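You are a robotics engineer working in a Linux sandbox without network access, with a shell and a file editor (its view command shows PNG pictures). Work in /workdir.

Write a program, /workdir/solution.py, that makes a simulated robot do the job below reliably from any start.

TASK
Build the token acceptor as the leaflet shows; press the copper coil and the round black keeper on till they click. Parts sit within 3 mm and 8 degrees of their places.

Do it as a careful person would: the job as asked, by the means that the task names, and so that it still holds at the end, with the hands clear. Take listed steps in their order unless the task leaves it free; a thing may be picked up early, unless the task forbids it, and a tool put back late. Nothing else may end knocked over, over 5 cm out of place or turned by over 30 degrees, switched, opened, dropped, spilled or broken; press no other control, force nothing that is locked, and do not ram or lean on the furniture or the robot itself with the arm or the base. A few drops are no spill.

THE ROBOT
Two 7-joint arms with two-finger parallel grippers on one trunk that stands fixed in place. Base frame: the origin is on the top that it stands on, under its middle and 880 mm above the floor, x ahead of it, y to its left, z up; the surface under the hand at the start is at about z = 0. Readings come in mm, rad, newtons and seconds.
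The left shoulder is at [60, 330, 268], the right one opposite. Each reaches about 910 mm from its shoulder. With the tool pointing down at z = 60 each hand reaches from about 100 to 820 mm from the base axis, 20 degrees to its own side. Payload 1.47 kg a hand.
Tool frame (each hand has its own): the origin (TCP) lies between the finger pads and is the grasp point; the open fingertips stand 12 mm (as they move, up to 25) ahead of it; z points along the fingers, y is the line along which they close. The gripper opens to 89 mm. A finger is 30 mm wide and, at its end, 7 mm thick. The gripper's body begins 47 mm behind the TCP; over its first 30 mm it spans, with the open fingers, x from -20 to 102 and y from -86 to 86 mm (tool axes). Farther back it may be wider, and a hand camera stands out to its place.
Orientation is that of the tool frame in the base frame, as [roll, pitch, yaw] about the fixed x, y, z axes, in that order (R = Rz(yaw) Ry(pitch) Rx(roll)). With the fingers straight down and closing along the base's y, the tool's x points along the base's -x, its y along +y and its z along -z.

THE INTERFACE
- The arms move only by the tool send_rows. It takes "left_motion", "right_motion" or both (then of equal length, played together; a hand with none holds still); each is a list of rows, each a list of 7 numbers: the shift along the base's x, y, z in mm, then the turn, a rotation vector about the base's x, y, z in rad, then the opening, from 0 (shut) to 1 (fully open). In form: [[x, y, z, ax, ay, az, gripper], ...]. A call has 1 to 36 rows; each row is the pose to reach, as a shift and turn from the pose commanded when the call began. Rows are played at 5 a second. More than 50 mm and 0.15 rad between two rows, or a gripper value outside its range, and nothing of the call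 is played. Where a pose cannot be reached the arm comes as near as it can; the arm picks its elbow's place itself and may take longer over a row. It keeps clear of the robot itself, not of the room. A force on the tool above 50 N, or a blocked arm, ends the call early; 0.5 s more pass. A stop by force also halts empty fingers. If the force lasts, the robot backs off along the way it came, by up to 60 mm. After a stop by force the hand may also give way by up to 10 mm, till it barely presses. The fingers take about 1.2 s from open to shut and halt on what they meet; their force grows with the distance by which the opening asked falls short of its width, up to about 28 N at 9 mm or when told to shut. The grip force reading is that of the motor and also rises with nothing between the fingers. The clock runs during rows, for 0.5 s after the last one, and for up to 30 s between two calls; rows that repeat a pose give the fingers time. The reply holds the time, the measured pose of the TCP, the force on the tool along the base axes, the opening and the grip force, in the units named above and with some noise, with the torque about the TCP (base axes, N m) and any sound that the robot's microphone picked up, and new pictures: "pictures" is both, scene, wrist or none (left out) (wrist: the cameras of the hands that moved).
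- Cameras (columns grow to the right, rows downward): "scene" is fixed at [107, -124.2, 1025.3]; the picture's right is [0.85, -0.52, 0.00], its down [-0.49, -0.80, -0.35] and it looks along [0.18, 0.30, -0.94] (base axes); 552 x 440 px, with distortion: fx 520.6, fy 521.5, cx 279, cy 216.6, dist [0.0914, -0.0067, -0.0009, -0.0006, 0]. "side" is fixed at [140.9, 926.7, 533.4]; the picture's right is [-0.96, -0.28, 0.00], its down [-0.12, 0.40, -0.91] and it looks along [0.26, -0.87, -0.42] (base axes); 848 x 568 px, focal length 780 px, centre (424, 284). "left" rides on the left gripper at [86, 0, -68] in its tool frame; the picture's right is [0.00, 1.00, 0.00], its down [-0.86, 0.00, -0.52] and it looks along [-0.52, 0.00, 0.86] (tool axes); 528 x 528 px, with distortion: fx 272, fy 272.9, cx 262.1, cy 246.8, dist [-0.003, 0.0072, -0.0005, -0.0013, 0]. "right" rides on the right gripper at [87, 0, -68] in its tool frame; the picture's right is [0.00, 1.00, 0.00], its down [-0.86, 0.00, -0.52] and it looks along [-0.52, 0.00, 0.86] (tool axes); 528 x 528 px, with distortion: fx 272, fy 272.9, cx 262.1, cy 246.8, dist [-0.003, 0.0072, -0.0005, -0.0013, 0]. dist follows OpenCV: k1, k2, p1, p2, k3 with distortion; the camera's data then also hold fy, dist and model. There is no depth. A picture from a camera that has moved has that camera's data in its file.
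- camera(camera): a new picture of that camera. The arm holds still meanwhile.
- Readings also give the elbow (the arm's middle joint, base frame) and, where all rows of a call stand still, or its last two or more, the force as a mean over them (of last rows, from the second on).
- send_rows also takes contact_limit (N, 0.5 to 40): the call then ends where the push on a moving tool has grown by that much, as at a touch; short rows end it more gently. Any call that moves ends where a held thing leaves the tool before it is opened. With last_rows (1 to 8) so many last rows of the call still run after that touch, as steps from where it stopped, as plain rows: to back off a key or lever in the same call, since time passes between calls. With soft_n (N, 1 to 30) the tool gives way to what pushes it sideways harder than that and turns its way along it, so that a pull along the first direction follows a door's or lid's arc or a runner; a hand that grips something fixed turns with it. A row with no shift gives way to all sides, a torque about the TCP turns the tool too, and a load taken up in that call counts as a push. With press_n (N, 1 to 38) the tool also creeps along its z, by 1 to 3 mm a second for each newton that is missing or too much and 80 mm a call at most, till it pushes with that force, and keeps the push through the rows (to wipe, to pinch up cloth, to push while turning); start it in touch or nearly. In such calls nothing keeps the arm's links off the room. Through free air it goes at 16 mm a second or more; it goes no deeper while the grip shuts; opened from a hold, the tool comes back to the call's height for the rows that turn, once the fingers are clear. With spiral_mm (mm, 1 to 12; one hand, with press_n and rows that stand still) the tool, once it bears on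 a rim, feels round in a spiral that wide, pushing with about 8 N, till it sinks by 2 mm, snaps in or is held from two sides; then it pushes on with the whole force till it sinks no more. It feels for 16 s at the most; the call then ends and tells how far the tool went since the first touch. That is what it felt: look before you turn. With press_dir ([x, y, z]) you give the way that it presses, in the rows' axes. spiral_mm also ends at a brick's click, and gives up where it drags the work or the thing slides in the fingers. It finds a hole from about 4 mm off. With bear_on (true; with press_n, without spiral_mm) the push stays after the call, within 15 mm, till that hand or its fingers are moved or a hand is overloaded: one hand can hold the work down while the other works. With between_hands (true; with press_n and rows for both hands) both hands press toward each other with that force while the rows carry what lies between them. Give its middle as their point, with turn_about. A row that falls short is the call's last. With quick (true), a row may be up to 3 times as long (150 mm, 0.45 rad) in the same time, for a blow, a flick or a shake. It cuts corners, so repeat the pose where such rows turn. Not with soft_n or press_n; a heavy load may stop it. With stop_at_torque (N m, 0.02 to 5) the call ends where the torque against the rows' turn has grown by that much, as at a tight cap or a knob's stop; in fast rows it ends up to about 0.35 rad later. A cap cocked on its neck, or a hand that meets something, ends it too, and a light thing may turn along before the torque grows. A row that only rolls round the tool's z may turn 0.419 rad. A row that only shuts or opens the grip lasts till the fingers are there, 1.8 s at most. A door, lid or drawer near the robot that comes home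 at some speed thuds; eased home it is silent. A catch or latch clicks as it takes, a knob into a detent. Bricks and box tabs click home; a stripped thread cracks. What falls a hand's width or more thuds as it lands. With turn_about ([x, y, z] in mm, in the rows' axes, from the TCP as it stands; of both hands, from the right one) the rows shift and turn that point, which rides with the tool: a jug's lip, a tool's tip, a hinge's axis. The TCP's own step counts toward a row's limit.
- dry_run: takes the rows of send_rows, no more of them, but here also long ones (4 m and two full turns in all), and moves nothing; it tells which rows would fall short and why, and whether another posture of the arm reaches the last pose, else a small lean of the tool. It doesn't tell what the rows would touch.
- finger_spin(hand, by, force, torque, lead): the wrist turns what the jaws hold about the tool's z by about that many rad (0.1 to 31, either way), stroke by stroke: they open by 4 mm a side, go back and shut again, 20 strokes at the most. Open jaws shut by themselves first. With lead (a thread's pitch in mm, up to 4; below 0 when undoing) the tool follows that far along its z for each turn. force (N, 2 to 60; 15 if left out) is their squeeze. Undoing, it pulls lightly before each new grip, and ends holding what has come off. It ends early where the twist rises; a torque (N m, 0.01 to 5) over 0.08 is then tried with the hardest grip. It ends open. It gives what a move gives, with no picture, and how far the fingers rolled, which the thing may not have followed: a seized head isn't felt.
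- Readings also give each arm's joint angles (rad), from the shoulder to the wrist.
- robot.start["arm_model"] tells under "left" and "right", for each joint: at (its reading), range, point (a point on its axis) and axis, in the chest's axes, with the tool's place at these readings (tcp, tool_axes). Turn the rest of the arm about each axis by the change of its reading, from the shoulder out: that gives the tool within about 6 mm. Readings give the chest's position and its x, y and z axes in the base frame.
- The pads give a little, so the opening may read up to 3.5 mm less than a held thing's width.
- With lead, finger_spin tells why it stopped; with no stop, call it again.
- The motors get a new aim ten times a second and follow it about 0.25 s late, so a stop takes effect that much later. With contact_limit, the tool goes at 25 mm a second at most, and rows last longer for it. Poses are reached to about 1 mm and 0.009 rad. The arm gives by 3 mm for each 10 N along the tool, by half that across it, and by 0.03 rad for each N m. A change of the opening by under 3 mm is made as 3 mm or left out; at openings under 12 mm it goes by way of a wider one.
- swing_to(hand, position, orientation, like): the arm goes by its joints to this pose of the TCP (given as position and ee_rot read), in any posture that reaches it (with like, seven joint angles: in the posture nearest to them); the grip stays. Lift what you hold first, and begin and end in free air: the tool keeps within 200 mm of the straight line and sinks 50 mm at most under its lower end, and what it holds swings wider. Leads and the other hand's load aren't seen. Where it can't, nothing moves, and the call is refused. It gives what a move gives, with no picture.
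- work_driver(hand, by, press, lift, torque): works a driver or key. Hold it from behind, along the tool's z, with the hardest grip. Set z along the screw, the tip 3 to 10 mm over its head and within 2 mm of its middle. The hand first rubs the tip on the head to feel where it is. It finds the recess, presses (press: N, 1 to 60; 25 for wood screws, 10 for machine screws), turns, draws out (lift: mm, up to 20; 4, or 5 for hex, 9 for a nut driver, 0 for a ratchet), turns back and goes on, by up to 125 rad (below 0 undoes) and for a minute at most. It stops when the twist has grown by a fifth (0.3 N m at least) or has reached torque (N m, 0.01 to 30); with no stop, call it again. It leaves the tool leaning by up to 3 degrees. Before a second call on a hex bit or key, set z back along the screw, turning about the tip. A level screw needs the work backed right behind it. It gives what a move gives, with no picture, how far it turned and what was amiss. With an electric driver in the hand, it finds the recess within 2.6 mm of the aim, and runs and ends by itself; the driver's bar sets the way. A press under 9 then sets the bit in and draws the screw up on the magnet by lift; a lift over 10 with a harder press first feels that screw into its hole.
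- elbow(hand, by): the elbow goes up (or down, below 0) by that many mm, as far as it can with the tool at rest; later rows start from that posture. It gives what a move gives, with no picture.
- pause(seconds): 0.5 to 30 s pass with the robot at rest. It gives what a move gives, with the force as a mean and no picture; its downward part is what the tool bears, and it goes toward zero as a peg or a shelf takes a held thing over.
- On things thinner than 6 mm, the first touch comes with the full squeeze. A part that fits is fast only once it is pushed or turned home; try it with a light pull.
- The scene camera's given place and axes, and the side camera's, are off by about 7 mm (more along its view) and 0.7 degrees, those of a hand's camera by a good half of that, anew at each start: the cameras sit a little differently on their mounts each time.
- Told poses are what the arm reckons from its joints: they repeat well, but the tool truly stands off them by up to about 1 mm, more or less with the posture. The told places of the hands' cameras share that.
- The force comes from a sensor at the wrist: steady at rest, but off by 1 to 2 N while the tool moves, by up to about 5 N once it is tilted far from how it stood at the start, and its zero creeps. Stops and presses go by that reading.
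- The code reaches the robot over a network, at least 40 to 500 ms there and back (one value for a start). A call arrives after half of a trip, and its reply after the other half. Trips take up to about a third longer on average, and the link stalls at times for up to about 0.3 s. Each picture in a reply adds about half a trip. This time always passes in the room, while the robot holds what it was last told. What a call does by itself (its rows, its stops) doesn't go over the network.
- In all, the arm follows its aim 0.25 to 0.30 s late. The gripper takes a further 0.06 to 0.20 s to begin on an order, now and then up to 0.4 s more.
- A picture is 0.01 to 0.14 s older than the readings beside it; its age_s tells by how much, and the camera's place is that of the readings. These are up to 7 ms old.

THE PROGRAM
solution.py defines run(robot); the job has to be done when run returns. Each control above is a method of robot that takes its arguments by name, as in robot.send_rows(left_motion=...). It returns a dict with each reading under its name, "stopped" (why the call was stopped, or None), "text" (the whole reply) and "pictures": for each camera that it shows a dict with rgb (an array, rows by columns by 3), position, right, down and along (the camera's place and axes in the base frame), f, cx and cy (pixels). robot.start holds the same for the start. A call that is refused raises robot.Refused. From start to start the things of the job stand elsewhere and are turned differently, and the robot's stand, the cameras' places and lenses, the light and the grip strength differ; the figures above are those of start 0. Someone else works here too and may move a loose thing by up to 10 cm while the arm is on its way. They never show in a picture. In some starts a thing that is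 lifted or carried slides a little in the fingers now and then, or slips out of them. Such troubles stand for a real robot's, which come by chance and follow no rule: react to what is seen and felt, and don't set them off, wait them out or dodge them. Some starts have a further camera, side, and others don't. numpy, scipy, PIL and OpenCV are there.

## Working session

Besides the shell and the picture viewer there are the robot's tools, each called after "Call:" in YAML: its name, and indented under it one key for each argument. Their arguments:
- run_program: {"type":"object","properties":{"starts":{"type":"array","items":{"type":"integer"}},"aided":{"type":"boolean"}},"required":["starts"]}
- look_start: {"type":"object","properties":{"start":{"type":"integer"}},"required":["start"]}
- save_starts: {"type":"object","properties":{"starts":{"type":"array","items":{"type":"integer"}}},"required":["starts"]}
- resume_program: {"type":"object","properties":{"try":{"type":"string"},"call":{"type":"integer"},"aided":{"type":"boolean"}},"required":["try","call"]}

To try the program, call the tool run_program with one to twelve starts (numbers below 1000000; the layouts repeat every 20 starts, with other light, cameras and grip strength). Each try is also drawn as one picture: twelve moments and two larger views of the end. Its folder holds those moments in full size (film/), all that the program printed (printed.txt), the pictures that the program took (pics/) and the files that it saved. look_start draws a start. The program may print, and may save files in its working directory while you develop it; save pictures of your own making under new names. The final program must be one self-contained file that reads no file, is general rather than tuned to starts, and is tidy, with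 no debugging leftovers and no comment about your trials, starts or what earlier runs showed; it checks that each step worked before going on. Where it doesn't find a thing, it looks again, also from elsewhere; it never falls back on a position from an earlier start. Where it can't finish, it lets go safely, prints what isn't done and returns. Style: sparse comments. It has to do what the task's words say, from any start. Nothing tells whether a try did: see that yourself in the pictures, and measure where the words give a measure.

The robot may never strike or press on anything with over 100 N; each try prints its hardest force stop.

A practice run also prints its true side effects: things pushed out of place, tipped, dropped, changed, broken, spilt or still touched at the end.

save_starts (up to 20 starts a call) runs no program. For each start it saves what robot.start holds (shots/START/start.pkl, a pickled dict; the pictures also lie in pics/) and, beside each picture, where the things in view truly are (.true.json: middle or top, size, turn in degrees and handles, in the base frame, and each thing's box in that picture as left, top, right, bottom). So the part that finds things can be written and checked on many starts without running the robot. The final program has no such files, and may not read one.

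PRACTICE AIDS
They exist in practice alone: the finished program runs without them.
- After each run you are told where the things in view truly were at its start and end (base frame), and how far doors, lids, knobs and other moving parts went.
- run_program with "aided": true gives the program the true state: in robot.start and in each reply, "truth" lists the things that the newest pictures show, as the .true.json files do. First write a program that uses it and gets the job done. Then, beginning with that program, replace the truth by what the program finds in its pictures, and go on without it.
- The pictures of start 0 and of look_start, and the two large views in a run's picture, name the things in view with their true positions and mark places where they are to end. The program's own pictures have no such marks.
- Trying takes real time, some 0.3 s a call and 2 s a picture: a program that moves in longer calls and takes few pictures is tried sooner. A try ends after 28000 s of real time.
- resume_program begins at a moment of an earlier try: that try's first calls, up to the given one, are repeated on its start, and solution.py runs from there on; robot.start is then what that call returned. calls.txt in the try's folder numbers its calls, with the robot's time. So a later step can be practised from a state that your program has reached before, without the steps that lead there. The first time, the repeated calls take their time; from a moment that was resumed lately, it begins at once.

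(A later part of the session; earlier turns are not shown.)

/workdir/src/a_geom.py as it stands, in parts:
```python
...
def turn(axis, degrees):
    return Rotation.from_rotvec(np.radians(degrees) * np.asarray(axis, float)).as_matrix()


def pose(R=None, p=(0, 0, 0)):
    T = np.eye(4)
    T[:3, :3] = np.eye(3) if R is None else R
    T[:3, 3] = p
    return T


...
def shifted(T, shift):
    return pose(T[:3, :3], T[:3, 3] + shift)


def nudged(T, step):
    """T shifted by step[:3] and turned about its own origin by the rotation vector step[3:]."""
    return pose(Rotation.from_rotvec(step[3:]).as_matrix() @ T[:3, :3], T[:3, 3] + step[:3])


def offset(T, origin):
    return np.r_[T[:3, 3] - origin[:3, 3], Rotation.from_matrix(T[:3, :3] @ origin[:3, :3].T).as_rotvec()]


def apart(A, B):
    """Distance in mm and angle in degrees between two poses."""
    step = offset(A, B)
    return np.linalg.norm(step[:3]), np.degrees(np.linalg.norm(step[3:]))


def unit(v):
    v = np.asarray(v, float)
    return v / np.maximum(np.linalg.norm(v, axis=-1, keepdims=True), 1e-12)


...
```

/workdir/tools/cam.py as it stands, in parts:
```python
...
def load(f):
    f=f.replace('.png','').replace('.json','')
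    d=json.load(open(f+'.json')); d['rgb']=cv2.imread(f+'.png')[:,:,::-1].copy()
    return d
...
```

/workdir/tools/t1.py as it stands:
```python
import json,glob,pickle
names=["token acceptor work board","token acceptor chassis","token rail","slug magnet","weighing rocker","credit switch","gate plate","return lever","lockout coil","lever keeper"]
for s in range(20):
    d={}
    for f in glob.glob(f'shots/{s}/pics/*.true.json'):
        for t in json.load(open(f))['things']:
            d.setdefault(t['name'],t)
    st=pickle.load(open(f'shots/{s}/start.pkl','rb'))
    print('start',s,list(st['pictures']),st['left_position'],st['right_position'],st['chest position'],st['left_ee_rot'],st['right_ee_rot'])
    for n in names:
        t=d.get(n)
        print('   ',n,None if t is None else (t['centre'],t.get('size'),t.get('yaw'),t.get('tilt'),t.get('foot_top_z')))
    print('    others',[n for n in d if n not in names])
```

View /workdir/start0/pics/000_scene.png

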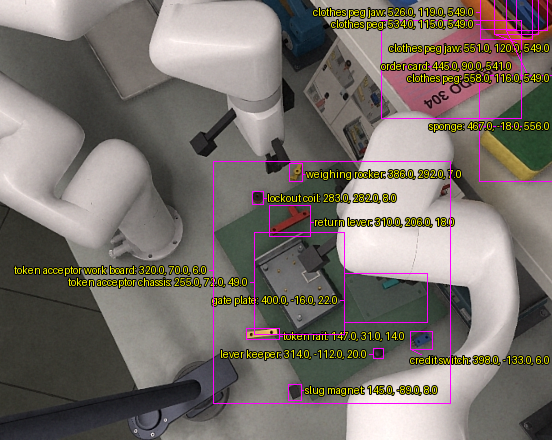

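View /workdir/start0/pics/000_right.png

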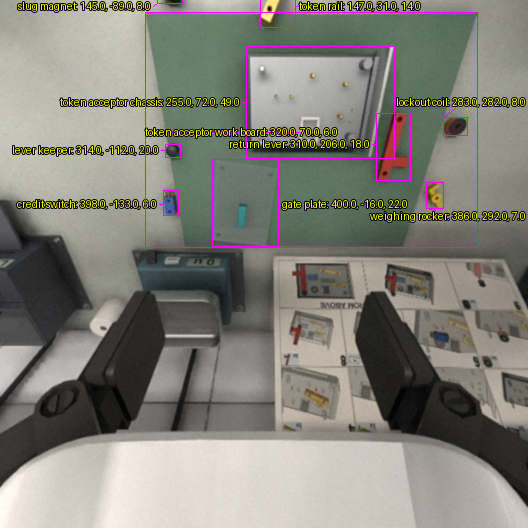

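```bash
cd /workdir; python3 tools/t1.py | cut -c1-260 | tail -52; python3 - <<'E'
import pickle,pprint
s=pickle.load(open('shots/0/start.pkl','rb'))
print(s.keys())
pprint.pprint(s['arm_model'],width=200)
print(s['text'])
print({k:(type(v)) for k,v in s['pictures']['left'].items()})
E
cat shots/2/pics/000_right.true.json | head -c 2500; cat runs/006_start5/printed.txt | cut -c1-700
```

```text
    return lever ([426.0, 166.0, 18.0], [37.0, 88.0, 11.0], -55.0, 0, [12.0, 23.0])
    lockout coil ([403.0, 290.0, 20.0], [22.0, 22.0, 15.0], -173.0, 0, [12.0, 27.0])
    lever keeper ([334.0, -4.0, 20.0], [16.0, 16.0, 16.0], -123.0, 0, [12.0, 28.0])
    others ['order card', 'sponge', 'counter zero key', 'token counter weighing pan', 'token counter switch', 'folded tea towel']
start 16 ['scene', 'right', 'left', 'side'] [296.0, 122.7, 280.6] [297.4, -119.4, 302.7] [0.0, 0.1, 268.1] [-3.142, 0.0, -3.14] [-3.141, 0.0, -3.14]
    token acceptor work board ([320.0, -80.0, 6.0], [380.0, 310.0, 12.0], -90.0, 0, [0.0, 12.0])
    token acceptor chassis ([255.0, -78.0, 49.0], [154.0, 110.0, 73.0], -90.0, 0, [12.0, 85.0])
    token rail ([215.0, 35.0, 18.0], [62.0, 12.0, 12.0], -169.0, 0, [12.0, 24.0])
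    slug magnet ([249.0, -212.0, 20.0], [16.0, 22.0, 16.0], 47.0, 0, [12.0, 28.0])
    weighing rocker ([377.0, 123.0, 10.0], [40.0, 20.0, 14.0], -5.0, 90, [-3.0, 23.0])
    credit switch ([273.0, -263.0, 18.0], [38.0, 19.0, 12.0], -9.0, 0, [12.0, 24.0])
    gate plate ([412.0, -170.0, 22.0], [134.0, 92.0, 19.0], -94.0, 0, [12.0, 31.0])
    return lever ([412.0, -53.0, 18.0], [37.0, 88.0, 11.0], -71.0, 0, [12.0, 23.0])
    lockout coil ([330.0, 102.0, 20.0], [22.0, 22.0, 15.0], -166.0, 0, [12.0, 27.0])
    lever keeper ([295.0, -198.0, 20.0], [16.0, 16.0, 16.0], -15.0, 0, [12.0, 28.0])
    others ['order card', 'sponge', 'token acceptor leaflet', 'counter zero key', 'token counter weighing pan', 'ink pad']
start 17 ['scene', 'right', 'left', 'side'] [304.1, 100.1, 335.4] [304.5, -100.1, 350.7] [0.1, -0.1, 268.0] [3.141, 0.002, 3.14] [3.142, 0.0, -3.141]
    token acceptor work board ([320.0, -30.0, 6.0], [380.0, 310.0, 12.0], -90.0, 0, [0.0, 12.0])
    token acceptor chassis ([255.0, -28.0, 49.0], [154.0, 110.0, 73.0], -90.0, 0, [12.0, 85.0])
    token rail ([208.0, -153.0, 18.0], [62.0, 12.0, 12.0], 142.0, 0, [12.0, 24.0])
    slug magnet ([295.0, -270.0, 8.0], [16.0, 22.0, 16.0], 94.0, 0, [0.0, 16.0])
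    weighing rocker ([345.0, 212.0, 7.0], [40.0, 20.0, 14.0], 43.0, 0, [0.0, 14.0])
    credit switch ([288.0, -229.0, 13.0], [38.0, 19.0, 12.0], -49.0, 35, [-4.0, 30.0])
    gate plate ([398.0, -173.0, 22.0], [134.0, 92.0, 19.0], 81.0, 0, [12.0, 31.0])
    return lever ([426.0, 65.0, 18.0], [37.0, 88.0, 11.0], 48.0, 0, [12.0, 23.0])
    lockout coil ([399.0, 147.0, 20.0], [22.0, 22.0, 15.0], -17.0, 0, [12.0, 27.0])
    lever keeper ([471.0, -29.0, 20.0], [16.0, 16.0, 16.0], 94.0, 0, [12.0, 28.0])
    others ['token acceptor leaflet', 'counter zero key', 'token counter weighing pan', 'token counter switch']
start 18 ['scene', 'right', 'left', 'side'] [288.8, 138.2, 367.9] [290.5, -135.1, 370.3] [0.0, -0.0, 268.0] [3.136, 0.0, 3.142] [-3.141, 0.0, -3.141]
    token acceptor work board ([320.0, -80.0, 6.0], [380.0, 310.0, 12.0], -90.0, 0, [0.0, 12.0])
    token acceptor chassis ([255.0, -78.0, 49.0], [154.0, 110.0, 73.0], -90.0, 0, [12.0, 85.0])
    token rail ([152.0, -5.0, 14.0], [62.0, 12.0, 12.0], 55.0, 20, [0.0, 27.0])
    slug magnet ([175.0, -215.0, 20.0], [16.0, 22.0, 16.0], -146.0, 0, [12.0, 28.0])
    weighing rocker ([323.0, 136.0, 10.0], [40.0, 20.0, 14.0], -28.0, 90, [-3.0, 23.0])
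    credit switch ([271.0, -196.0, 18.0], [38.0, 19.0, 12.0], -129.0, 0, [12.0, 24.0])
    gate plate ([412.0, -170.0, 22.0], [134.0, 92.0, 19.0], -94.0, 0, [12.0, 31.0])
    return lever ([381.0, -40.0, 18.0], [37.0, 88.0, 11.0], -149.0, 0, [12.0, 23.0])
    lockout coil ([274.0, 134.0, 8.0], [22.0, 22.0, 15.0], 52.0, 0, [0.0, 15.0])
    lever keeper ([339.0, -151.0, 20.0], [16.0, 16.0, 16.0], -6.0, 0, [12.0, 28.0])
    others ['order card', 'bag of socks', 'ink pad', 'clothes peg jaw', 'clothes peg']
start 19 ['scene', 'right', 'left', 'side'] [309.7, 81.9, 297.9] [336.4, -200.7, 370.4] [0.1, -0.1, 268.0] [3.141, 0.0, 3.141] [-3.14, 0.0, -3.14]
    token acceptor work board ([320.0, -80.0, 6.0], [380.0, 310.0, 12.0], -90.0, 0, [0.0, 12.0])
    token acceptor chassis ([255.0, -78.0, 49.0], [154.0, 110.0, 73.0], -90.0, 0, [12.0, 85.0])
    token rail ([149.0, -94.0, 14.0], [62.0, 12.0, 12.0], 155.0, 15, [0.0, 28.0])
    slug magnet ([172.0, 11.0, 20.0], [16.0, 22.0, 16.0], -83.0, 0, [12.0, 28.0])
    weighing rocker ([280.0, 64.0, 19.0], [40.0, 20.0, 14.0], -140.0, 0, [12.0, 26.0])
    credit switch ([269.0, -243.0, 18.0], [38.0, 19.0, 12.0], 136.0, 0, [12.0, 24.0])
    gate plate ([398.0, -155.0, 22.0], [134.0, 92.0, 19.0], -94.0, 0, [12.0, 31.0])
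    return lever ([424.0, 86.0, 18.0], [37.0, 88.0, 11.0], 82.0, 0, [12.0, 23.0])
    lockout coil ([281.0, 125.0, 8.0], [22.0, 22.0, 15.0], -26.0, 0, [0.0, 15.0])
    lever keeper ([408.0, -287.0, 8.0], [16.0, 16.0, 16.0], 41.0, 0, [0.0, 16.0])
    others ['sponge', 'order card', 'token acceptor leaflet', 'token counter weighing pan', 'counter zero key', 'token counter switch']
dict_keys(['stopped', 'text', 't', 'left_position', 'left_ee_rot', 'left_ft_force', 'left_ft_torque', 'left_finger_gap', 'left_grip_force', 'left_joint angles', 'left_elbow', 'right_position', 'right_ee_rot', 'right_ft_force', 'right_ft_torque', 'right_finger_gap', 'right_grip_force', 'right_joint angles', 'right_elbow', 'chest position', 'chest axes', 'pictures', 'arm_model'])
{'left': {'at': [0.98279, -0.991, -0.47717, 2.58937, -0.39444, 1.49278, -2.39983],
          'axis': [[0.0, 0.0, -1.0], [0.8321, 0.5546, 0.0], [0.464, -0.6961, -0.5478], [0.5996, 0.702, -0.3842], [-0.7371, 0.6714, 0.0766], [0.6734, 0.7393, -0.0011], [-0.0002, 0.0017, 1.0]],
          'point': [[60.0, 330.0, 0.0], [60.0, 330.0, 0.0], [-76.0, 534.0, 160.6], [-41.7, 526.1, 199.6], [234.9, 314.5, 244.6], [234.9, 314.5, 244.6], [291.1, 263.2, 147.7]],
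          'range': [[-3.05433, 3.05433], [-2.02458, 2.05949], [-3.05433, 3.05433], [-0.05236, 3.15905], [-3.05433, 3.05433], [-1.65806, 3.10669], [-3.05433, 3.05433]],
          'slides': [False, False, False, False, False, False, False],
          'tcp': [291.1, 262.9, -2.1],
          'tool_axes': [[-1.0, -0.003, -0.0002], [-0.003, 1.0, -0.0017], [0.0002, -0.0017, -1.0]]},
 'right': {'at': [0.83479, -0.16249, 0.07924, 1.89421, 0.01222, 1.409, -2.23053],
           'axis': [[0.0, 0.0, 1.0], [-0.7411, 0.6714, 0.0], [-0.1086, -0.1199, 0.9868], [-0.7912, 0.6114, -0.0128], [0.6051, 0.7798, -0.1608], [-0.7901, 0.613, -0.0008], [0.0008, -0.0002, -1.0]],
           'point': [[60.0, -330.0, 0.0], [60.0, -330.0, 0.0], [28.2, -365.1, 289.2], [59.8, -324.0, 297.6], [273.9, -46.5, 319.1], [273.9, -46.5, 319.1], [320.5, 13.5, 222.1]],
           'range': [[-3.05433, 3.05433], [-2.02458, 2.05949], [-3.05433, 3.05433], [-0.05236, 3.15905], [-3.05433, 3.05433], [-1.65806, 3.10669], [-3.05433, 3.05433]],
           'slides': [False, False, False, False, False, False, False],
           'tcp': [320.7, 13.5, 72.3],
           'tool_axes': [[-1.0, 0.0001, -0.0008], [0.0001, 1.0, -0.0002], [0.0008, -0.0002, -1.0]]}}
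t: 0.0
left_position: [290.9, 262.9, 266.0]
left_ee_rot: [-3.14, 0.0, -3.138]
left_ft_force: [0.0, 0.0, 0.0]
left_ft_torque: [0.0, 0.0, 0.0]
left_finger_gap: 88.7
left_grip_force: 0.0
left_joint angles: [0.983, -0.991, -0.476, 2.59, -0.394, 1.492, -2.4]
left_elbow: [-41.9, 525.9, 467.9]
right_position: [320.8, 13.3, 340.3]
right_ee_rot: [3.142, 0.0, -3.141]
right_ft_force: [0.0, 0.0, 0.0]
right_ft_torque: [0.0, 0.0, 0.0]
right_finger_gap: 88.7
right_grip_force: 0.0
right_joint angles: [0.834, -0.162, 0.079, 1.894, 0.012, 1.408, -2.231]
right_elbow: [59.9, -324.2, 566.0]
chest position: [0.1, -0.1, 268.2]
chest axes: [[1.0, 0.0004, 0.0], [-0.0004, 1.0, 0.0], [0.0, 0.0, 1.0]]
{'position': <class 'numpy.ndarray'>, 'right': <class 'numpy.ndarray'>, 'down': <class 'numpy.ndarray'>, 'along': <class 'numpy.ndarray'>, 'f': <class 'float'>, 'cx': <class 'float'>, 'cy': <class 'float'>, 'fy': <class 'float'>, 'dist': <class 'numpy.ndarray'>, 'model': <class 'str'>, 'age_s': <class 'float'>, 'rgb': <class 'numpy.ndarray'>}
{"time_s": 0.0, "things": [{"name": "token rail", "centre": [154.0, -224.0, 14.0], "size": [62.0, 12.0, 12.0], "yaw": -129.0, "tilt": 20, "foot_top_z": [0.0, 28.0], "box": [244, -19, 290, 35]}, {"name": "slug magnet", "centre": [173.0, -159.0, 20.0], "size": [16.0, 22.0, 16.0], "yaw": -76.0, "tilt": 0, "foot_top_z": [12.0, 28.0], "box": [312, 14, 329, 43]}, {"name": "weighing rocker", "centre": [327.0, 132.0, 10.0], "size": [40.0, 20.0, 14.0], "yaw": 136.0, "tilt": 90, "foot_top_z": [-4.0, 25.0], "box": [482, 145, 516, 170]}, {"name": "credit switch", "centre": [295.0, -292.0, 6.0], "size": [38.0, 19.0, 12.0], "yaw": 129.0, "tilt": 0, "foot_top_z": [0.0, 12.0], "box": [206, 122, 232, 147]}, {"name": "gate plate", "centre": [412.0, -170.0, 22.0], "size": [134.0, 92.0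, 19.0], "yaw": -94.0, "tilt": 0, "foot_top_z": [12.0, 31.0], "box": [257, 181, 343, 236]}, {"name": "return lever", "centre": [407.0, 113.0, 17.0], "size": [37.0, 88.0, 11.0], "yaw": -25.0, "tilt": 14, "foot_top_z": [0.0, 34.0], "box": [449, 187, 492, 215]}, {"name": "lockout coil", "centre": [254.0, 101.0, 20.0], "size": [22.0, 22.0, 15.0], "yaw": 165.0, "tilt": 0, "foot_top_z": [12.0, 27.0], "box": [491, 93, 517, 112]}, {"name": "lever keeper", "centre": [335.0, -172.0, 20.0], "size": [16.0, 16.0, 16.0], "yaw": 11.0, "tilt": 0, "foot_top_z": [12.0, 28.0], "box": [295, 158, 307, 171]}, {"name": "token acceptor chassis", "centre": [255.0, -78.0, 49.0], "size": [154.0, 110.0, 73.0], "yaw": -90.0, "tilt": 0, "foot_top_z": [12.0, 85.0], "box": [313, 51, 470, 155]}, {"name": "token counter weighing pan", "centre": [570.0, -270.0, 85.0], "moves": "slides", "axis": [0.0, 0.0, -1.0], "now": 0.0, "shut_open": [-2.0, 24.0], "box": [199, 284, 278, 340]}, {"name": "counter zero key", "centre": [492.0, -288.0, 33.0], "handles": [[489.0, -288.0, 33.0]], "moves": "slides", "axis": [1.0, 0.0, 0.0], "now": -0.0, "shut_open": [0.0, 3.0], "box": [223, 253, 237, 260]}, {"name": "token acceptor work board", "centre": [320.0, -80.0, 6.0], "size": [380.0, 310.0, 12.0], "yaw": -90.0, "tilt": 0, "foot_top_z": [0.0, 12.0], "box": [229, 19, 541, 242]}, {"name": "token counter switch", "centre": [485.0, -323.0, 29.0], "handles": [[479.0, -323.0, 27.0]], "moves": "turns", "axis": [0.0, 1.0, 0.0], "pivot": [495.0, -323.0, 33.0], "now": -0.0, "shut_open": [0.0, 40.0], "box": [206, 245, 215, 260]}, {"name": "token acceptor leaflet", "centre": [598.0, 97.0, 133.0], "size": [420.0, 193.0, 265.0], "yaw": -90.0, "tilt": 0, "footpark left [-0.2  -0.2   0.2  -0.17 -0.12 -0.2 ] [-0.628, -0.675, 0.028, 2.796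, 0.024, 1.023, -0.024] [-54.0, 245.0, 529.0]
a right [-0.5  -0.1  -0.2  -0.03 -0.01  0.07] [0.267, -0.661, 0.061, 2.911, 0.047, 0.894, -0.037] [-74.8, -364.1, 531.0]
[157, -256, 35] ["row 2: the arm would meet the robot's body; short by 37.0 mm", "row 2: the arm would meet the robot's body; short by 30.0 mm", 'row 2: joint 2, 4 at its end (1 is at the shoulder); short b', "row 1: the arm would meet the robot's body; short by 9.0 mm ", 'row 3: joint 2, 4 at its end (1 is at the shoulder); short b', "row 2: the arm would meet the robot's body; short by 33.0 mm", 'row 4: joint 2, 4 at its end (1 is at the shoulder); short b']
[180, -260, 42] ['row 4: joint 4, 7 at its end (1 is at the shoulder); short b', "row 2: the arm would meet the robot's body; short by 16.0 mm", 'row 2: joint 2, 4 at its end (1 is at the shoulder); short b', 'row 2: joint 2, 4 at its end (1 is at the shoulder); short b', 'row 2: joint 2, 4 at its end (1 is at the shoulder); short b', "row 2: the arm would meet the robot's body; short by 16.0 mm", 'row 4: joint 2, 4 at its end (1 is at the shoulder); short b']
[167, -257, 40] ['row 3: joint 4, 7 at its end (1 is at the shoulder); short b', "row 2: the arm would meet the robot's body; short by 24.0 mm", 'row 2: joint 2, 4 at its end (1 is at the shoulder); short b', "row 1: the arm would meet the robot's body; short by 7.0 mm ", 'row 3: joint 2, 4 at its end (1 is at the shoulder); short b', "row 2: the arm would meet the robot's body; short by 26.0 mm", 'row 4: joint 2, 4 at its end (1 is at the shoulder); short b']
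[154, -224, 35] ['row 3: joint 4, 7 at its end (1 is at the shoulder); short b', "row 2: the arm would meet the robot's body; short by 20.0 mm", 'row 2: joint 2, 4 at its end (1 is at the shoulder); short b', 'row 2: joint 2, 4 at its end (1 is at the shoulder); short b', 'row 3: joint 2, 4 at its end (1 is at the shoulder); short b', "row 2: the arm would meet the robot's body; short by 22.0 mm", 'row 4: joint 2, 4 at its end (1 is at the shoulder); short b']
[155, -234, 35] ['row 3: joint 4, 7 at its end (1 is at the shoulder); short b', "row 2: the arm would meet the robot's body; short by 24.0 mm", 'row 2: joint 2, 4 at its end (1 is at the shoulder); short b', 'row 2: joint 2, 4 at its end (1 is at the shoulder); short b', 'row 3: joint 2, 4 at its end (1 is at the shoulder); short b', "row 2: the arm would meet the robot's body; short by 26.0 mm", 'row 4: joint 2, 4 at its end (1 is at the shoulder); short b']
[145, -196, 35] ['row 3: joint 4, 7 at its end (1 is at the shoulder); short b', 'row 2: joint 2, 4 at its end (1 is at the shoulder); short b', 'row 2: joint 2, 4 at its end (1 is at the shoulder); short b', 'row 2: joint 2, 4 at its end (1 is at the shoulder); short b', 'row 3: joint 2, 4 at its end (1 is at the shoulder); short b', 'row 4: joint 2, 4 at its end (1 is at the shoulder); short b', 'row 4: joint 2, 4 at its end (1 is at the shoulder); short b']
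[140, -154, 30] ['ok', 'ok', 'ok', 'ok', 'ok', 'ok', "row 4: the arm would meet the robot's body; short by 2.0 mm "]
[150, -89, 30] ['ok', 'ok', 'ok', 'ok', 'ok', 'ok', "row 5: the arm would meet the robot's body; short by 65.0 mm"]
[147, 0, 35] ['ok', 'ok', 'ok', 'ok', 'ok', 'ok', 'ok']
[146, 166, 30] ['row 2: the arm would meet the other arm; short by 6.0 mm and', 'ok', 'row 1: the arm would meet the other arm; short by 12.0 mm an', 'ok', 'row 2: the arm would meet the other arm; short by 24.0 mm an', 'ok', "row 4: the arm would meet the robot's body; short by 6.0 mm "]
time 57.54905128479004
park right [-0.3   0.   -0.2   0.11 -0.21  0.08] [-0.342, -0.698, -0.253, 2.794, -0.185, 1.035, 0.155] [-85.0, -292.1, 524.9]
a left [-0.3  -0.9   0.2  -0.    0.15  0.03] [0.143, -0.503, 0.522, 2.758, 0.325, 0.855, -0.25] [-44.0, 318.1, 547.1]
[157, -256, 35] ['row 3: the arm would meet the other arm; short by 51.0 mm an', 'row 3: the arm would meet the other arm; short by 99.0 mm an', 'row 2: the arm would meet the other arm; short by 52.0 mm an', 'row 1: the arm would meet the other arm; short by 58.0 mm an', 'row 1: the arm would meet the other arm; short by 57.0 mm an', 'row 1: the arm would meet the other arm; short by 66.0 mm an', 'row 2: the arm would meet the other arm; short by 69.0 mm an']
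[180, -260, 42] ['row 3: the arm would meet the other arm; short by 41.0 mm an', 'row 3: the arm would meet the other arm; short by 93.0 mm an', 'row 2: the arm would meet the other arm; short by 31.0 mm an', 'row 1: the arm would meet the other arm; short by 25.0 mm an', 'row 1: the arm would meet the other arm; short by 25.0 mm an', 'row 1: the arm would meet the other arm; short by 46.0 mm an', 'row 2: the arm would meet the other arm; short by 18.0 mm an']
[154, -224, 35] ['row 3: the arm would meet the other arm; short by 39.0 mm an', 'row 3: the arm would meet the other arm; short by 74.0 mm an', 'row 2: the arm would meet the other arm; short by 56.0 mm an', 'row 1: the arm would meet the other arm; short by 40.0 mm an', 'row 1: the arm would meet the other arm; short by 38.0 mm an', 'row 1: the arm would meet the other arm; short by 42.0 mm an', 'row 2: the arm would meet the other arm; short by 46.0 mm an']
[145, -196, 35] ['row 3: the arm would meet the other arm; short by 25.0 mm an', 'row 3: the arm would meet the other arm; short by 20.0 mm an', 'row 2: the arm would meet the other arm; short by 54.0 mm an', 'row 1: the arm would meet the other arm; short by 25.0 mm an', 'row 1: the arm would meet the other arm; short by 27.0 mm an', 'row 1: the arm would meet the other arm; short by 21.0 mm an', 'row 2: the arm would meet the other arm; short by 30.0 mm an']
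[140, -154, 30] ['ok', 'ok', 'row 2: the arm would meet the other arm; short by 17.0 mm an', 'ok', 'ok', 'ok', 'ok']
[150, -89, 30] ['ok', 'ok', 'ok', 'ok', 'ok', 'ok', 'ok']
[400, -300, 30] ['ok', 'ok', 'ok', 'ok', 'ok', 'ok', 'ok']
130 left [ 0.4   0.    0.    0.   -0.09 -0.02] [-0.288, -0.716, 0.944, 2.728, 0.679, 1.004, 1.735] [-89.9, 241.0, 508.8]
-130 left [ 0.4  -0.4   0.3  -0.06 -0.13  0.08] [0.564, -0.445, 0.084, 2.77, 0.049, 0.815, -2.304] [-9.1, 369.1, 555.0]
0 left [ 0.2   0.   -0.3  -0.07  0.05 -0.03] [0.152, -0.499, 0.51, 2.761, 0.318, 0.85, -0.248] [-43.1, 319.9, 547.0]
[255, -80, 130] left [ 0.    0.2   0.2  -0.12  0.11  0.16] [0.279, 0.119, 0.855, 2.248, -0.119, 0.817, 0.089] [114.9, 273.1, 555.0]
[450, 0, 130] left [ 0.5   0.2   0.2  -0.13 -0.19  0.13] [0.096, 0.305, 0.644, 2.021, -0.236, 0.883, 0.168] [185.1, 286.1, 535.0]
[170, 100, 130] left [ 0.2  -0.1   0.2  -0.22 -0.21  0.04] [0.52, -0.785, 0.651, 2.882, 0.534, 0.997, -0.419] [-110.0, 391.1, 504.8]
[300, 150, 130] left [ 0.4   0.5   0.   -0.23  0.03  0.14] [0.098, -0.515, 0.562, 2.759, 0.36, 0.86, -0.281] [-47.8, 312.0, 545.0]
pre left [-0.1   0.    0.2  -0.11  0.16  0.17] [0.278, -0.417, 0.237, 2.738, 0.134, 0.817, -1.674] [-13.1, 337.9, 557.1]
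tilt -90 left [ 0.3  -0.4   0.2   0.11 -0.18 -0.06] [0.264, 0.082, -0.339, 2.48, 0.838, 1.429, -2.674] [135.0, 328.1, 556.1]
back left [ 0.8   0.    0.   -0.04 -0.08  0.05] [0.305, -0.415, 0.208, 2.742, 0.115, 0.808, -1.66] [-11.0, 341.1, 557.0]
pre left [ 0.    0.   -0.3   0.14 -0.04 -0.13] [-0.031, -0.567, 0.991, 2.642, 0.593, 0.929, 1.107] [-72.1, 282.0, 531.0]
tilt 90 left [ 0.1   0.3  -0.4   0.02 -0.11 -0.03] [-0.161, -1.171, 1.677, 2.491, 0.229, 1.038, 1.728] [-199.8, 234.9, 377.1]
back left [ 0.    0.7  -0.2  -0.24 -0.31 -0.13] [0.002, -0.555, 0.962, 2.651, 0.578, 0.911, 1.119] [-69.0, 286.8, 533.0]
pre left [ 0.    0.5  -0.4   0.09  0.15  0.34] [-0.194, 0.326, 0.988, 2.1, -0.351, 0.892, 0.258] [187.0, 310.0, 536.1]
tilt 0 left [ 0.1   0.1  -0.2  -0.1  -0.13  0.03] [0.731, 0.342, 0.01, 2.766, 0.0, -1.016, -0.003] [169.9, 231.0, 526.9]
back left [ 0.4   0.4  -0.1   0.05  0.11  0.23] [0.728, 0.185, 0.014, 2.112, -0.003, 0.846, 0.005] [138.0, 259.0, 545.9]
low left [-0.3  -0.6   0.1  -0.12  0.01 -0.17] [0.794, -0.044, 0.112, 2.655, 0.012, 0.529, -1.058] [83.1, 298.0, 563.1]
[0.7 0.8 0. ]
[-0.2 -0.4  0. ]
[-0.2 -0.4  0. ]
0.2 [-0.4  0.8  0. ]
0.2 [ 0.9  0.6 -0.1]
0.2 [ 0.8  0.6 -0.1]
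-0.2 [ 0.8  0.6 -0.1]
-0.2 [ 0.8  0.6 -0.1]
-0.2 [-0.3  0.5 -0.2]
-0.2 [-0.2 -0.4 -0.1]
[  0.    0.1 -17.2]
  ! stopped in row 8 (left hand): the force on the tool changed by as much as was asked; the commanded pose now lies on the row's line, as far along as the tool got ["stopped in row 8 (left hand): the force on the tool changed by as much as was asked; the commanded pose now lies on the row's line, as far along as the tool got"]
t: 141.2
left_position: [279.9, 49.8, 37.3]
left_ee_rot: [-3.141, -0.002, -1.955]
left_ft_force: [-0.3, -0.5, 0.8]
left_ft_torque: [0.09, -0.02, 0.0]
left_finger_gap: 17.6
left_grip_force: 0.5
left_joint angles: [0.791, 0.031, 0.113, 2.662, -0.005, 0.447, -1.045]
left_elbow: [99.1, 282.0, 559.1]
right_position: [279.7, -480.1, 169.8]
right_ee_rot: [-3.138, -0.002, -0.597]
right_ft_force: [0.4, 0.1, 0.1]
right_ft_torque: [-0.01, 0.05, 0.0]
right_finger_gap: 88.9
right_grip_force: 0.1
right_joint angles: [-0.342, -0.698, -0.253, 2.794, -0.185, 1.035, 0.154]
right_elbow: [-85.0, -292.1, 524.9]
left joints allow a turn about the tool's z of: [1.92, -4.014]
chest position: [-0.1, 0.2, 268.0]
chest axes: [[1.0, 0.0, 0.0], [0.0, 1.0, 0.0], [0.0, 0.0, 1.0]]
stopped in row 8 (left hand): the force on the tool changed by as much as was asked; the commanded pose now lies on the row's line, as far along as the tool got
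t: 143.0
left_position: [280.0, 49.8, 37.3]
left_ee_rot: [-3.141, -0.002, -1.955]
left_ft_force: [-0.2, -0.3, 0.6]
left_mean force: [-0.25, -0.32, 0.61]
left_ft_torque: [0.07, 0.0, -0.01]
left_finger_gap: 17.6
left_grip_force: 0.1
left_joint angles: [0.791, 0.031, 0.113, 2.663, -0.005, 0.447, -1.045]
left_elbow: [99.1, 282.0, 559.1]
right_position: [279.7, -480.1, 169.8]
right_ee_rot: [-3.138, -0.002, -0.597]
right_ft_force: [0.5, 0.2, -0.1]
right_mean force: [0.41, 0.12, -0.03]
right_ft_torque: [-0.01, 0.06, 0.0]
right_finger_gap: 88.9
right_grip_force: 0.1
right_joint angles: [-0.342, -0.698, -0.253, 2.794, -0.185, 1.035, 0.154]
right_elbow: [-85.0, -292.1, 524.9]
chest position: [-0.1, 0.2, 268.0]
chest axes: [[1.0, 0.0, 0.0], [0.0, 1.0, 0.0], [0.0, 0.0, 1.0]]
up left [-0.3  0.5  0.2  0.   0.   0. ] [0.789, -0.037, 0.117, 2.658, 0.012, 0.52, -1.058] [84.9, 295.9, 563.0]
```

```bash
cd /workdir; ls runs/005_start0/pics | head -50; python3 - <<'E'
import json,glob
for s in range(20):
    th={}
    for f in glob.glob(f'shots/{s}/pics/*.true.json'):
        for t in json.load(open(f))['things']: th[t['name']]=t
    by=th['token acceptor work board']['centre'][1]
    out=[]
    for k,t in th.items():
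        c=t['centre']
        if c[2]<400 and k not in ('token rail','slug magnet','weighing rocker','credit switch','gate plate','return lever','lockout coil','lever keeper','token acceptor chassis','token acceptor work board'):
            out.append((k[-14:],c[0],c[1]-by,c[2]))
    print(s,by,sorted(out))
E
```

```text
000_left.json
000_left.png
000_right.json
000_right.png
000_scene.json
000_scene.png
000_side.json
000_side.png
007_left.json
007_left.png
008_right.json
008_right.png
011_left.json
011_left.png
012_right.json
012_right.png
014_left.json
014_left.png
015_right.json
015_right.png
018_left.json
018_left.png
019_right.json
019_right.png
021_left.json
021_left.png
023_right.json
023_right.png
025_left.json
025_left.png
026_right.json
026_right.png
029_left.json
029_left.png
030_right.json
030_right.png
032_left.json
032_left.png
033_right.json
033_right.png
0 70.0 []
1 -80.0 [('ceptor leaflet', 589.0, 187.0, 133.0), ('counter switch', 485.0, -243.0, 29.0), ('r weighing pan', 570.0, -190.0, 85.0), ('unter zero key', 492.0, -208.0, 33.0)]
2 -80.0 [('ceptor leaflet', 598.0, 177.0, 133.0), ('counter switch', 485.0, -243.0, 29.0), ('r weighing pan', 570.0, -190.0, 85.0), ('unter zero key', 492.0, -208.0, 33.0)]
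3 -80.0 [('ceptor leaflet', 590.0, 170.0, 133.0), ('counter switch', 485.0, -243.0, 29.0), ('r weighing pan', 570.0, -190.0, 85.0), ('unter zero key', 492.0, -208.0, 33.0)]
4 -80.0 [('ceptor leaflet', 590.0, 170.0, 133.0)]
5 -80.0 [('ceptor leaflet', 597.0, 191.0, 133.0), ('counter switch', 485.0, -243.0, 29.0), ('print key', 502.0, -490.0, 98.0), ('r weighing pan', 570.0, -190.0, 85.0), ('unter zero key', 492.0, -208.0, 33.0)]
6 20.0 [('ceptor leaflet', 591.0, 158.0, 133.0), ('r weighing pan', 570.0, -190.0, 85.0), ('unter zero key', 492.0, -208.0, 33.0)]
7 20.0 [('aler time dial', 526.0, 510.0, 27.0), ('ceptor leaflet', 594.0, 170.0, 133.0), ('counter switch', 485.0, -243.0, 29.0), ('r weighing pan', 570.0, -190.0, 85.0), ('unter zero key', 492.0, -208.0, 33.0)]
8 -80.0 [('ceptor leaflet', 601.0, 203.0, 133.0), ('counter switch', 485.0, -243.0, 29.0), ('r weighing pan', 570.0, -190.0, 85.0), ('unter zero key', 492.0, -208.0, 33.0)]
9 20.0 [('counter switch', 485.0, -243.0, 29.0), ('r weighing pan', 570.0, -190.0, 85.0), ('unter zero key', 492.0, -208.0, 33.0)]
10 70.0 [('r weighing pan', 570.0, -190.0, 85.0)]
11 -80.0 [('ceptor leaflet', 595.0, 180.0, 133.0), ('counter switch', 485.0, -243.0, 29.0), ('print key', 502.0, -490.0, 98.0), ('r weighing pan', 570.0, -190.0, 85.0), ('unter zero key', 492.0, -208.0, 33.0)]
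12 -80.0 [('ceptor leaflet', 594.0, 168.0, 133.0), ('counter switch', 485.0, -243.0, 29.0), ('r weighing pan', 570.0, -190.0, 85.0), ('unter zero key', 492.0, -208.0, 33.0)]
13 -80.0 [('ceptor leaflet', 594.0, 168.0, 133.0)]
14 -80.0 [('ceptor leaflet', 590.0, 170.0, 133.0), ('counter switch', 485.0, -243.0, 29.0), ('r weighing pan', 570.0, -190.0, 85.0), ('unter zero key', 492.0, -208.0, 33.0)]
15 120.0 [('counter switch', 485.0, -243.0, 29.0), ('r weighing pan', 570.0, -190.0, 85.0), ('unter zero key', 492.0, -208.0, 33.0)]
16 -80.0 [('ceptor leaflet', 588.0, 172.0, 133.0), ('r weighing pan', 570.0, -190.0, 85.0), ('unter zero key', 492.0, -208.0, 33.0)]
17 -30.0 [('ceptor leaflet', 597.0, 161.0, 133.0), ('counter switch', 485.0, -243.0, 29.0), ('r weighing pan', 570.0, -190.0, 85.0), ('unter zero key', 492.0, -208.0, 33.0)]
18 -80.0 []
19 -80.0 [('ceptor leaflet', 590.0, 170.0, 133.0), ('counter switch', 485.0, -243.0, 29.0), ('r weighing pan', 570.0, -190.0, 85.0), ('unter zero key', 492.0, -208.0, 33.0)]
```

View /workdir/start0/pics/000_side.png

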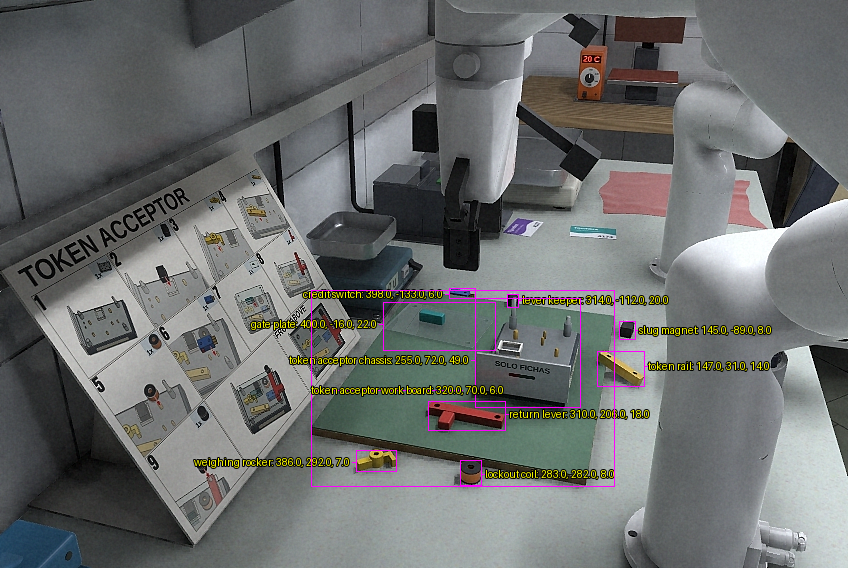

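```bash
cd /workdir; python3 - <<'E'
import cv2,numpy as np
fs=['007_left','011_left','014_left','018_left','021_left','008_right','012_right','026_right']
ims=[cv2.resize(cv2.imread(f'runs/005_start0/pics/{f}.png'),(400,400)) for f in fs]
cv2.imwrite('out/a.png',np.vstack([np.hstack(ims[:4]),np.hstack(ims[4:])]))
E
```

```text
(no output)
```

View /workdir/out/a.png

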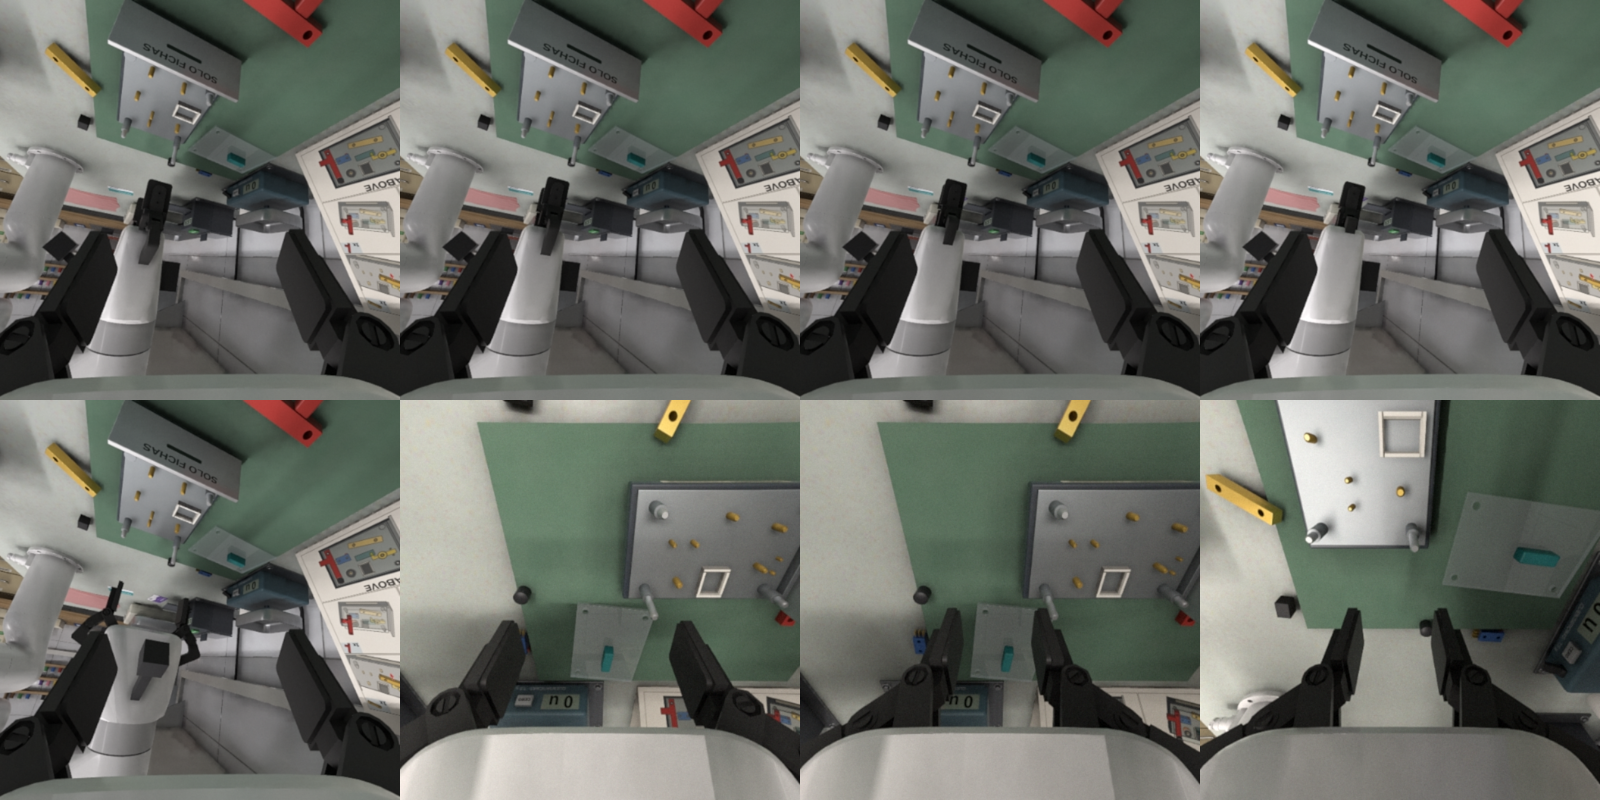

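```bash
cd /workdir; cat > src/e_hand.py <<'E'
from a_geom import *


# ---------------------------------------------------------------- moving the hands

DOWN = np.diag([1.0, -1.0, -1.0])
WIDEST = 88.7
TRAVEL = 150.0


class Trouble(Exception):
    """A step did not go as meant."""


def tool(position, heading, tilt=0.0):
    """A tool pose with the hand camera toward heading, tilted so that the camera rises."""
    return pose(turn(Z, heading) @ turn(Y, -tilt) @ DOWN, position)


def heading_of(T):
    return np.degrees(np.arctan2(T[1, 1], T[0, 1])) + 90


def backed(T, distance):
    return shifted(T, -distance * T[:3, 2])


def raised(T, height=TRAVEL):
    return shifted(T, Z * max(0.0, height - T[2, 3]))


def wrapped(degrees):
    return (degrees + 180) % 360 - 180


class Hand:
    def __init__(self, robot, side):
        self.robot, self.side = robot, side
        self.sign = 1 if side == "left" else -1
        self.shoulder = np.add(robot.start["chest position"], robot.start["arm_model"][side]["point"][0])
        self.mount = np.eye(4)
        self.opening = 1.0
        self.read(robot.start)
        self.aim = self.now

    def read(self, reply):
        self.reply = reply
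        self.now = pose(Rotation.from_euler("xyz", reply[self.side + "_ee_rot"]).as_matrix(),
                        reply[self.side + "_position"])
        self.gap = reply[self.side + "_finger_gap"]

    def bearing(self, point):
        return np.degrees(np.arctan2(point[1] - self.shoulder[1], point[0] - self.shoulder[0]))

    def twist(self, T):
        """The wrist's turn from the camera pointing away from the arm's foot."""
        return wrapped(heading_of(T) - self.bearing(T[:3, 3]))

    def over(self, point, twist, tilt=0.0):
        return tool(point, self.bearing(point) + twist, tilt)

    def wrist(self, T):
        back = backed(T, 247)[:3, 3]
        inward = self.shoulder - back
        return back + 76 * unit(inward - (inward @ T[:3, 2]) * T[:3, 2])

    def fold(self, T):
        """Distance from shoulder to wrist; under about 135 mm the elbow has to swing aside."""
        return np.linalg.norm(self.wrist(T) - self.shoulder)

    def _leg(self, A, B, twist, stride, swing):
        """Poses from A to B with soft ends; the wrist turns the way that keeps it off its stop."""
        R, start, end = A[:3, :3], A[:3, 3], B[:3, 3]
        spin = self.twist(B) + self.bearing(end) - twist - self.bearing(start)
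        rest = Rotation.from_matrix((turn(Z, spin) @ R).T @ B[:3, :3]).as_rotvec()
        steps = max(np.linalg.norm(end - start) / stride, (abs(spin) + np.degrees(np.linalg.norm(rest))) / swing)
        count = int(np.ceil(steps)) + (2 if steps > 0.5 else 1)
        pace = np.minimum(1, np.minimum(np.arange(count) + 1, count - np.arange(count)) / 2)
        least = min(np.linalg.norm((p - self.shoulder)[:2]) for p in (start, end, self.shoulder + 235 * X))
        poses = []
        for share in np.cumsum(pace) / pace.sum():
            point = start + share * (end - start)
            outward = (point - self.shoulder) * [1, 1, 0]
            point = point + unit(outward) * max(0.0, least - np.linalg.norm(outward))
            poses.append(pose(turn(Z, share * spin) @ R @ Rotation.from_rotvec(share * rest).as_matrix(), point))
        return poses

    def route(self, goals, stride=36.0, swing=7.5):
        joint = self.sign * np.degrees(self.reply[self.side + "_joint angles"][6])
        A, twist, poses = self.aim, joint + wrapped(self.twist(self.aim) - joint), []
        for B in goals:
            poses += self._leg(A, B, twist, stride, swing)
            A, twist = B, self.twist(B)
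        return poses

    def _rows(self, poses):
        return {self.side + "_motion": [[*map(float, offset(T, self.aim)), self.opening] for T in poses]}

    def send(self, poses, **options):
        self.read(self.robot.send_rows(**self._rows(poses), **options))
        self.aim = poses[-1]
        distance, degrees = apart(self.now, self.aim)
        if self.reply["stopped"] or distance > 4 or degrees > 2.5:
            self.aim = self.now
            return False
        return True

    def move(self, *goals, stride=36.0):
        poses = self.route(goals, stride) + [goals[-1]]
        for first in range(0, len(poses), 22):
            if not self.send(poses[first:first + 22]):
                raise Trouble(f"the {self.side} arm did not get there ({self.reply['stopped'] or 'out of reach'})")
        self.aim = nudged(self.aim, 0.15 * offset(self.now, self.aim))

    def way_to(self, goal):
        """Corners of a way over everything on the table."""
        if np.linalg.norm((goal - self.aim)[:2, 3]) < 12 and apart(goal, self.aim)[1] < 6:
            return [goal]
        corners = [raised(self.aim)] if self.aim[2, 3] < TRAVEL - 8 else []
        return corners + ([raised(goal)] if goal[2, 3] < TRAVEL - 8 else []) + [goal]

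    def travel(self, goal, stride=36.0):
        self.move(*self.way_to(goal), stride=stride)

    def can_reach(self, *goals):
        try:
            text = self.robot.dry_run(**self._rows(self.route(goals, 400, 80)))["text"]
        except self.robot.Refused:
            return False
        return "fall short" not in text

    def set_gap(self, gap):
        self.opening = float(np.clip(gap / WIDEST, 0, 1))
        self.read(self.robot.send_rows(**self._rows([self.aim] * 2)))

    def park(self):
        self.travel(self.over(np.r_[self.shoulder[:2] + [220, 150 * self.sign], 175], 0))
E
cat > solution.py <<'E'
import sys; sys.path.insert(0,'/workdir/src')
from e_hand import *
import json,pickle
NAMES=['slug magnet','weighing rocker','token rail','lockout coil','credit switch','gate plate','return lever','lever keeper']
def run(robot):
    truth={}
    def note(r):
        for t in r.get('truth',[]): truth[t['name']]=t
    note(robot.start)
    L,R=Hand(robot,'left'),Hand(robot,'right')
    by=truth['token acceptor work board']['centre'][1]
    log=[]
    def snap(h,tag):
        r=robot.camera(camera=h.side); note(r); h.read(r)
        log.append(dict(tag=tag,side=h.side,pic=r['pictures'][h.side],tool=h.now,gap=h.gap,truth={k:truth[k] for k in NAMES if k in truth}))
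    for h in (L,R):
        h.move(pose(h.aim[:3,:3],[min(h.aim[0,3],285),h.aim[1,3],205])); h.park()
    for h in (L,R):
        for x,z in ((385,170),(228,200)):
            h.travel(tool([x,by+140*h.sign,z],0)); snap(h,'survey')
        for tw in (80,0,-80):
            h.travel(h.over([255,by,143],tw*h.sign)); snap(h,'calib')
        for n in NAMES:
            c=np.array(truth[n]['centre'])
            if (c[1]>0)!=(h is L): continue
            for tw in (45,-45):
                c=np.array(truth[n]['centre'])
                for tilt in (0,-12,-24,-32):
                    T=backed(h.over(c,tw,tilt),125 if n=='gate plate' else 108)
                    if h.fold(T)>145: break
                try: h.travel(T); snap(h,n)
                except Trouble as e: print(n,e,h.reply['text'][-200:])
                print(n,tw,tilt,h.reply[h.side+'_joint angles'],np.round(offset(h.now,h.aim)[:3],1))
        h.park()
    pickle.dump(dict(log=log,by=by,start={k:robot.start[k] for k in robot.start if k!='pictures'}),open('data.pkl','wb'))
    print(robot.camera(camera='scene')['t'])
E
```

```text
(no output)
```

Call:
run_program:
  starts: [5]
  aided: true

```text
start 5: the program crashed; ended at 25 s after 8 calls; force stops 0; side effects: none; picture: runs/007_start5/film.png
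truly, at the start (base frame, mm): token rail middle [157.0, -256.0, 16.0], turned -9.0 degrees; slug magnet middle [150.0, -165.0, 8.0], turned 62.0 degrees; weighing rocker middle [423.0, 23.0, 19.0], turned -14.0 degrees; credit switch middle [342.0, -296.0, 6.0], turned 42.0 degrees; gate plate middle [412.0, -170.0, 22.0], turned -94.0 degrees; return lever middle [349.0, -41.0, 18.0], turned -174.0 degrees; lockout coil middle [379.0, 135.0, 8.0], turned 134.0 degrees; lever keeper middle [412.0, -289.0, 8.0], turned -28.0 degrees; token acceptor chassis middle [255.0, -78.0, 49.0], turned -90.0 degrees; order card middle [445.0, -60.0, 541.0], turned -180.0 degrees; token acceptor work board middle [320.0, -80.0, 6.0], turned -90.0 degrees; counter zero key middle [492.0, -288.0, 33.0], slid to -0.0 (shut 0.0, open 3.0); token counter switch middle [485.0, -323.0, 29.0], turned to -0.0 degrees (shut 0.0, open 40.0); token counter weighing pan middle [570.0, -270.0, 85.0], slid to 0.0 (shut -2.0, open 24.0); token acceptor leaflet middle [597.0, 111.0, 133.0], turned -89.0 degrees; print key middle [502.0, -570.0, 98.0], slid to -0.0 (shut 0.0, open 3.0)
truly, at the end (base frame, mm): token rail middle [157.0, -256.0, 16.0], turned -9.0 degrees; slug magnet middle [150.0, -165.0, 8.0], turned 62.0 degrees; weighing rocker middle [423.0, 23.0, 19.0], turned -14.0 degrees; credit switch middle [342.0, -296.0, 6.0], turned 42.0 degrees; gate plate middle [412.0, -170.0, 22.0], turned -94.0 degrees; return lever middle [349.0, -41.0, 18.0], turned -174.0 degrees; lockout coil middle [379.0, 135.0, 8.0], turned 134.0 degrees; lever keeper middle [412.0, -289.0, 8.0], turned -28.0 degrees; token acceptor work board middle [320.0, -80.0, 6.0], turned -90.0 degrees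; token acceptor leaflet middle [597.0, 111.0, 133.0], turned -89.0 degrees; token acceptor chassis middle [255.0, -78.0, 49.0], turned -90.0 degrees; wash card middle [230.0, -630.0, 1.0], turned -175.0 degrees; wash card middle [360.0, -620.0, 1.0], turned -98.0 degrees; ticket printer switch middle [460.0, -612.0, 78.0], turned to 40.0 degrees (shut 0.0, open 40.0); print key middle [502.0, -570.0, 98.0], slid to -0.0 (shut 0.0, open 3.0); token counter switch middle [485.0, -323.0, 29.0], turned to -0.0 degrees (shut 0.0, open 40.0)
truly, parts that move: counter zero key slides from 0 (shut) to 3 (open) mm: -0 at the start, -0 to -0 on the way, -0 at the end; token counter switch turns from 0 (shut) to 40 (open) degrees: -0 at the start, -0 to -0 on the way, -0 at the end; token counter weighing pan slides from -2 (shut) to 24 (open) mm: 0 at the start, 0 to 0 on the way, 0 at the end; print key slides from 0 (shut) to 3 (open) mm: -0 at the start, -0 to -0 on the way, -0 at the end; sealer time dial turns from 0 (shut) to 180 (open) degrees: 0 at the start, 0 to 0 on the way, 0 at the end; sealer arm turns from 0 (shut) to 20 (open) degrees: -0 at the start, -0 to -0 on the way, -0 at the end; ticket printer switch turns from 0 (shut) to 40 (open) degrees: 40 at the start, 40 to 40 on the way, 40 at the end
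Traceback (most recent call last):
  File "solution.py", line 20, in run
    h.travel(tool([x,by+140*h.sign,z],0)); snap(h,'survey')
                                           ~~~~^^^^^^^^^^^^
  File "solution.py", line 14, in snap
    r=robot.camera(camera=h.side); note(r); h.read(r)
                                            ~~~~~~^^^
  File "/workdir/src/e_hand.py", line 48, in read
    self.now = pose(Rotation.from_euler("xyz", reply[self.side + "_ee_rot"]).as_matrix(),
                                               ~~~~~^^^^^^^^^^^^^^^^^^^^^^^
KeyError: 'left_ee_rot'
```

```bash
cd /workdir; sed -i 's/note(r); h.read(r)/note(r)/' solution.py; cat runs/007_start5/pics/008_left.json; cat runs/007_start5/calls.txt | cut -c1-200
```

```text
1 1.9 s send_rows
2 7.3 s send_rows
3 10.1 s send_rows
4 12.1 s send_rows
5 17.3 s send_rows
6 20.2 s send_rows
7 24.2 s send_rows
8 24.5 s cameracat: runs/007_start5/pics/008_left.json: No such file or directory
```

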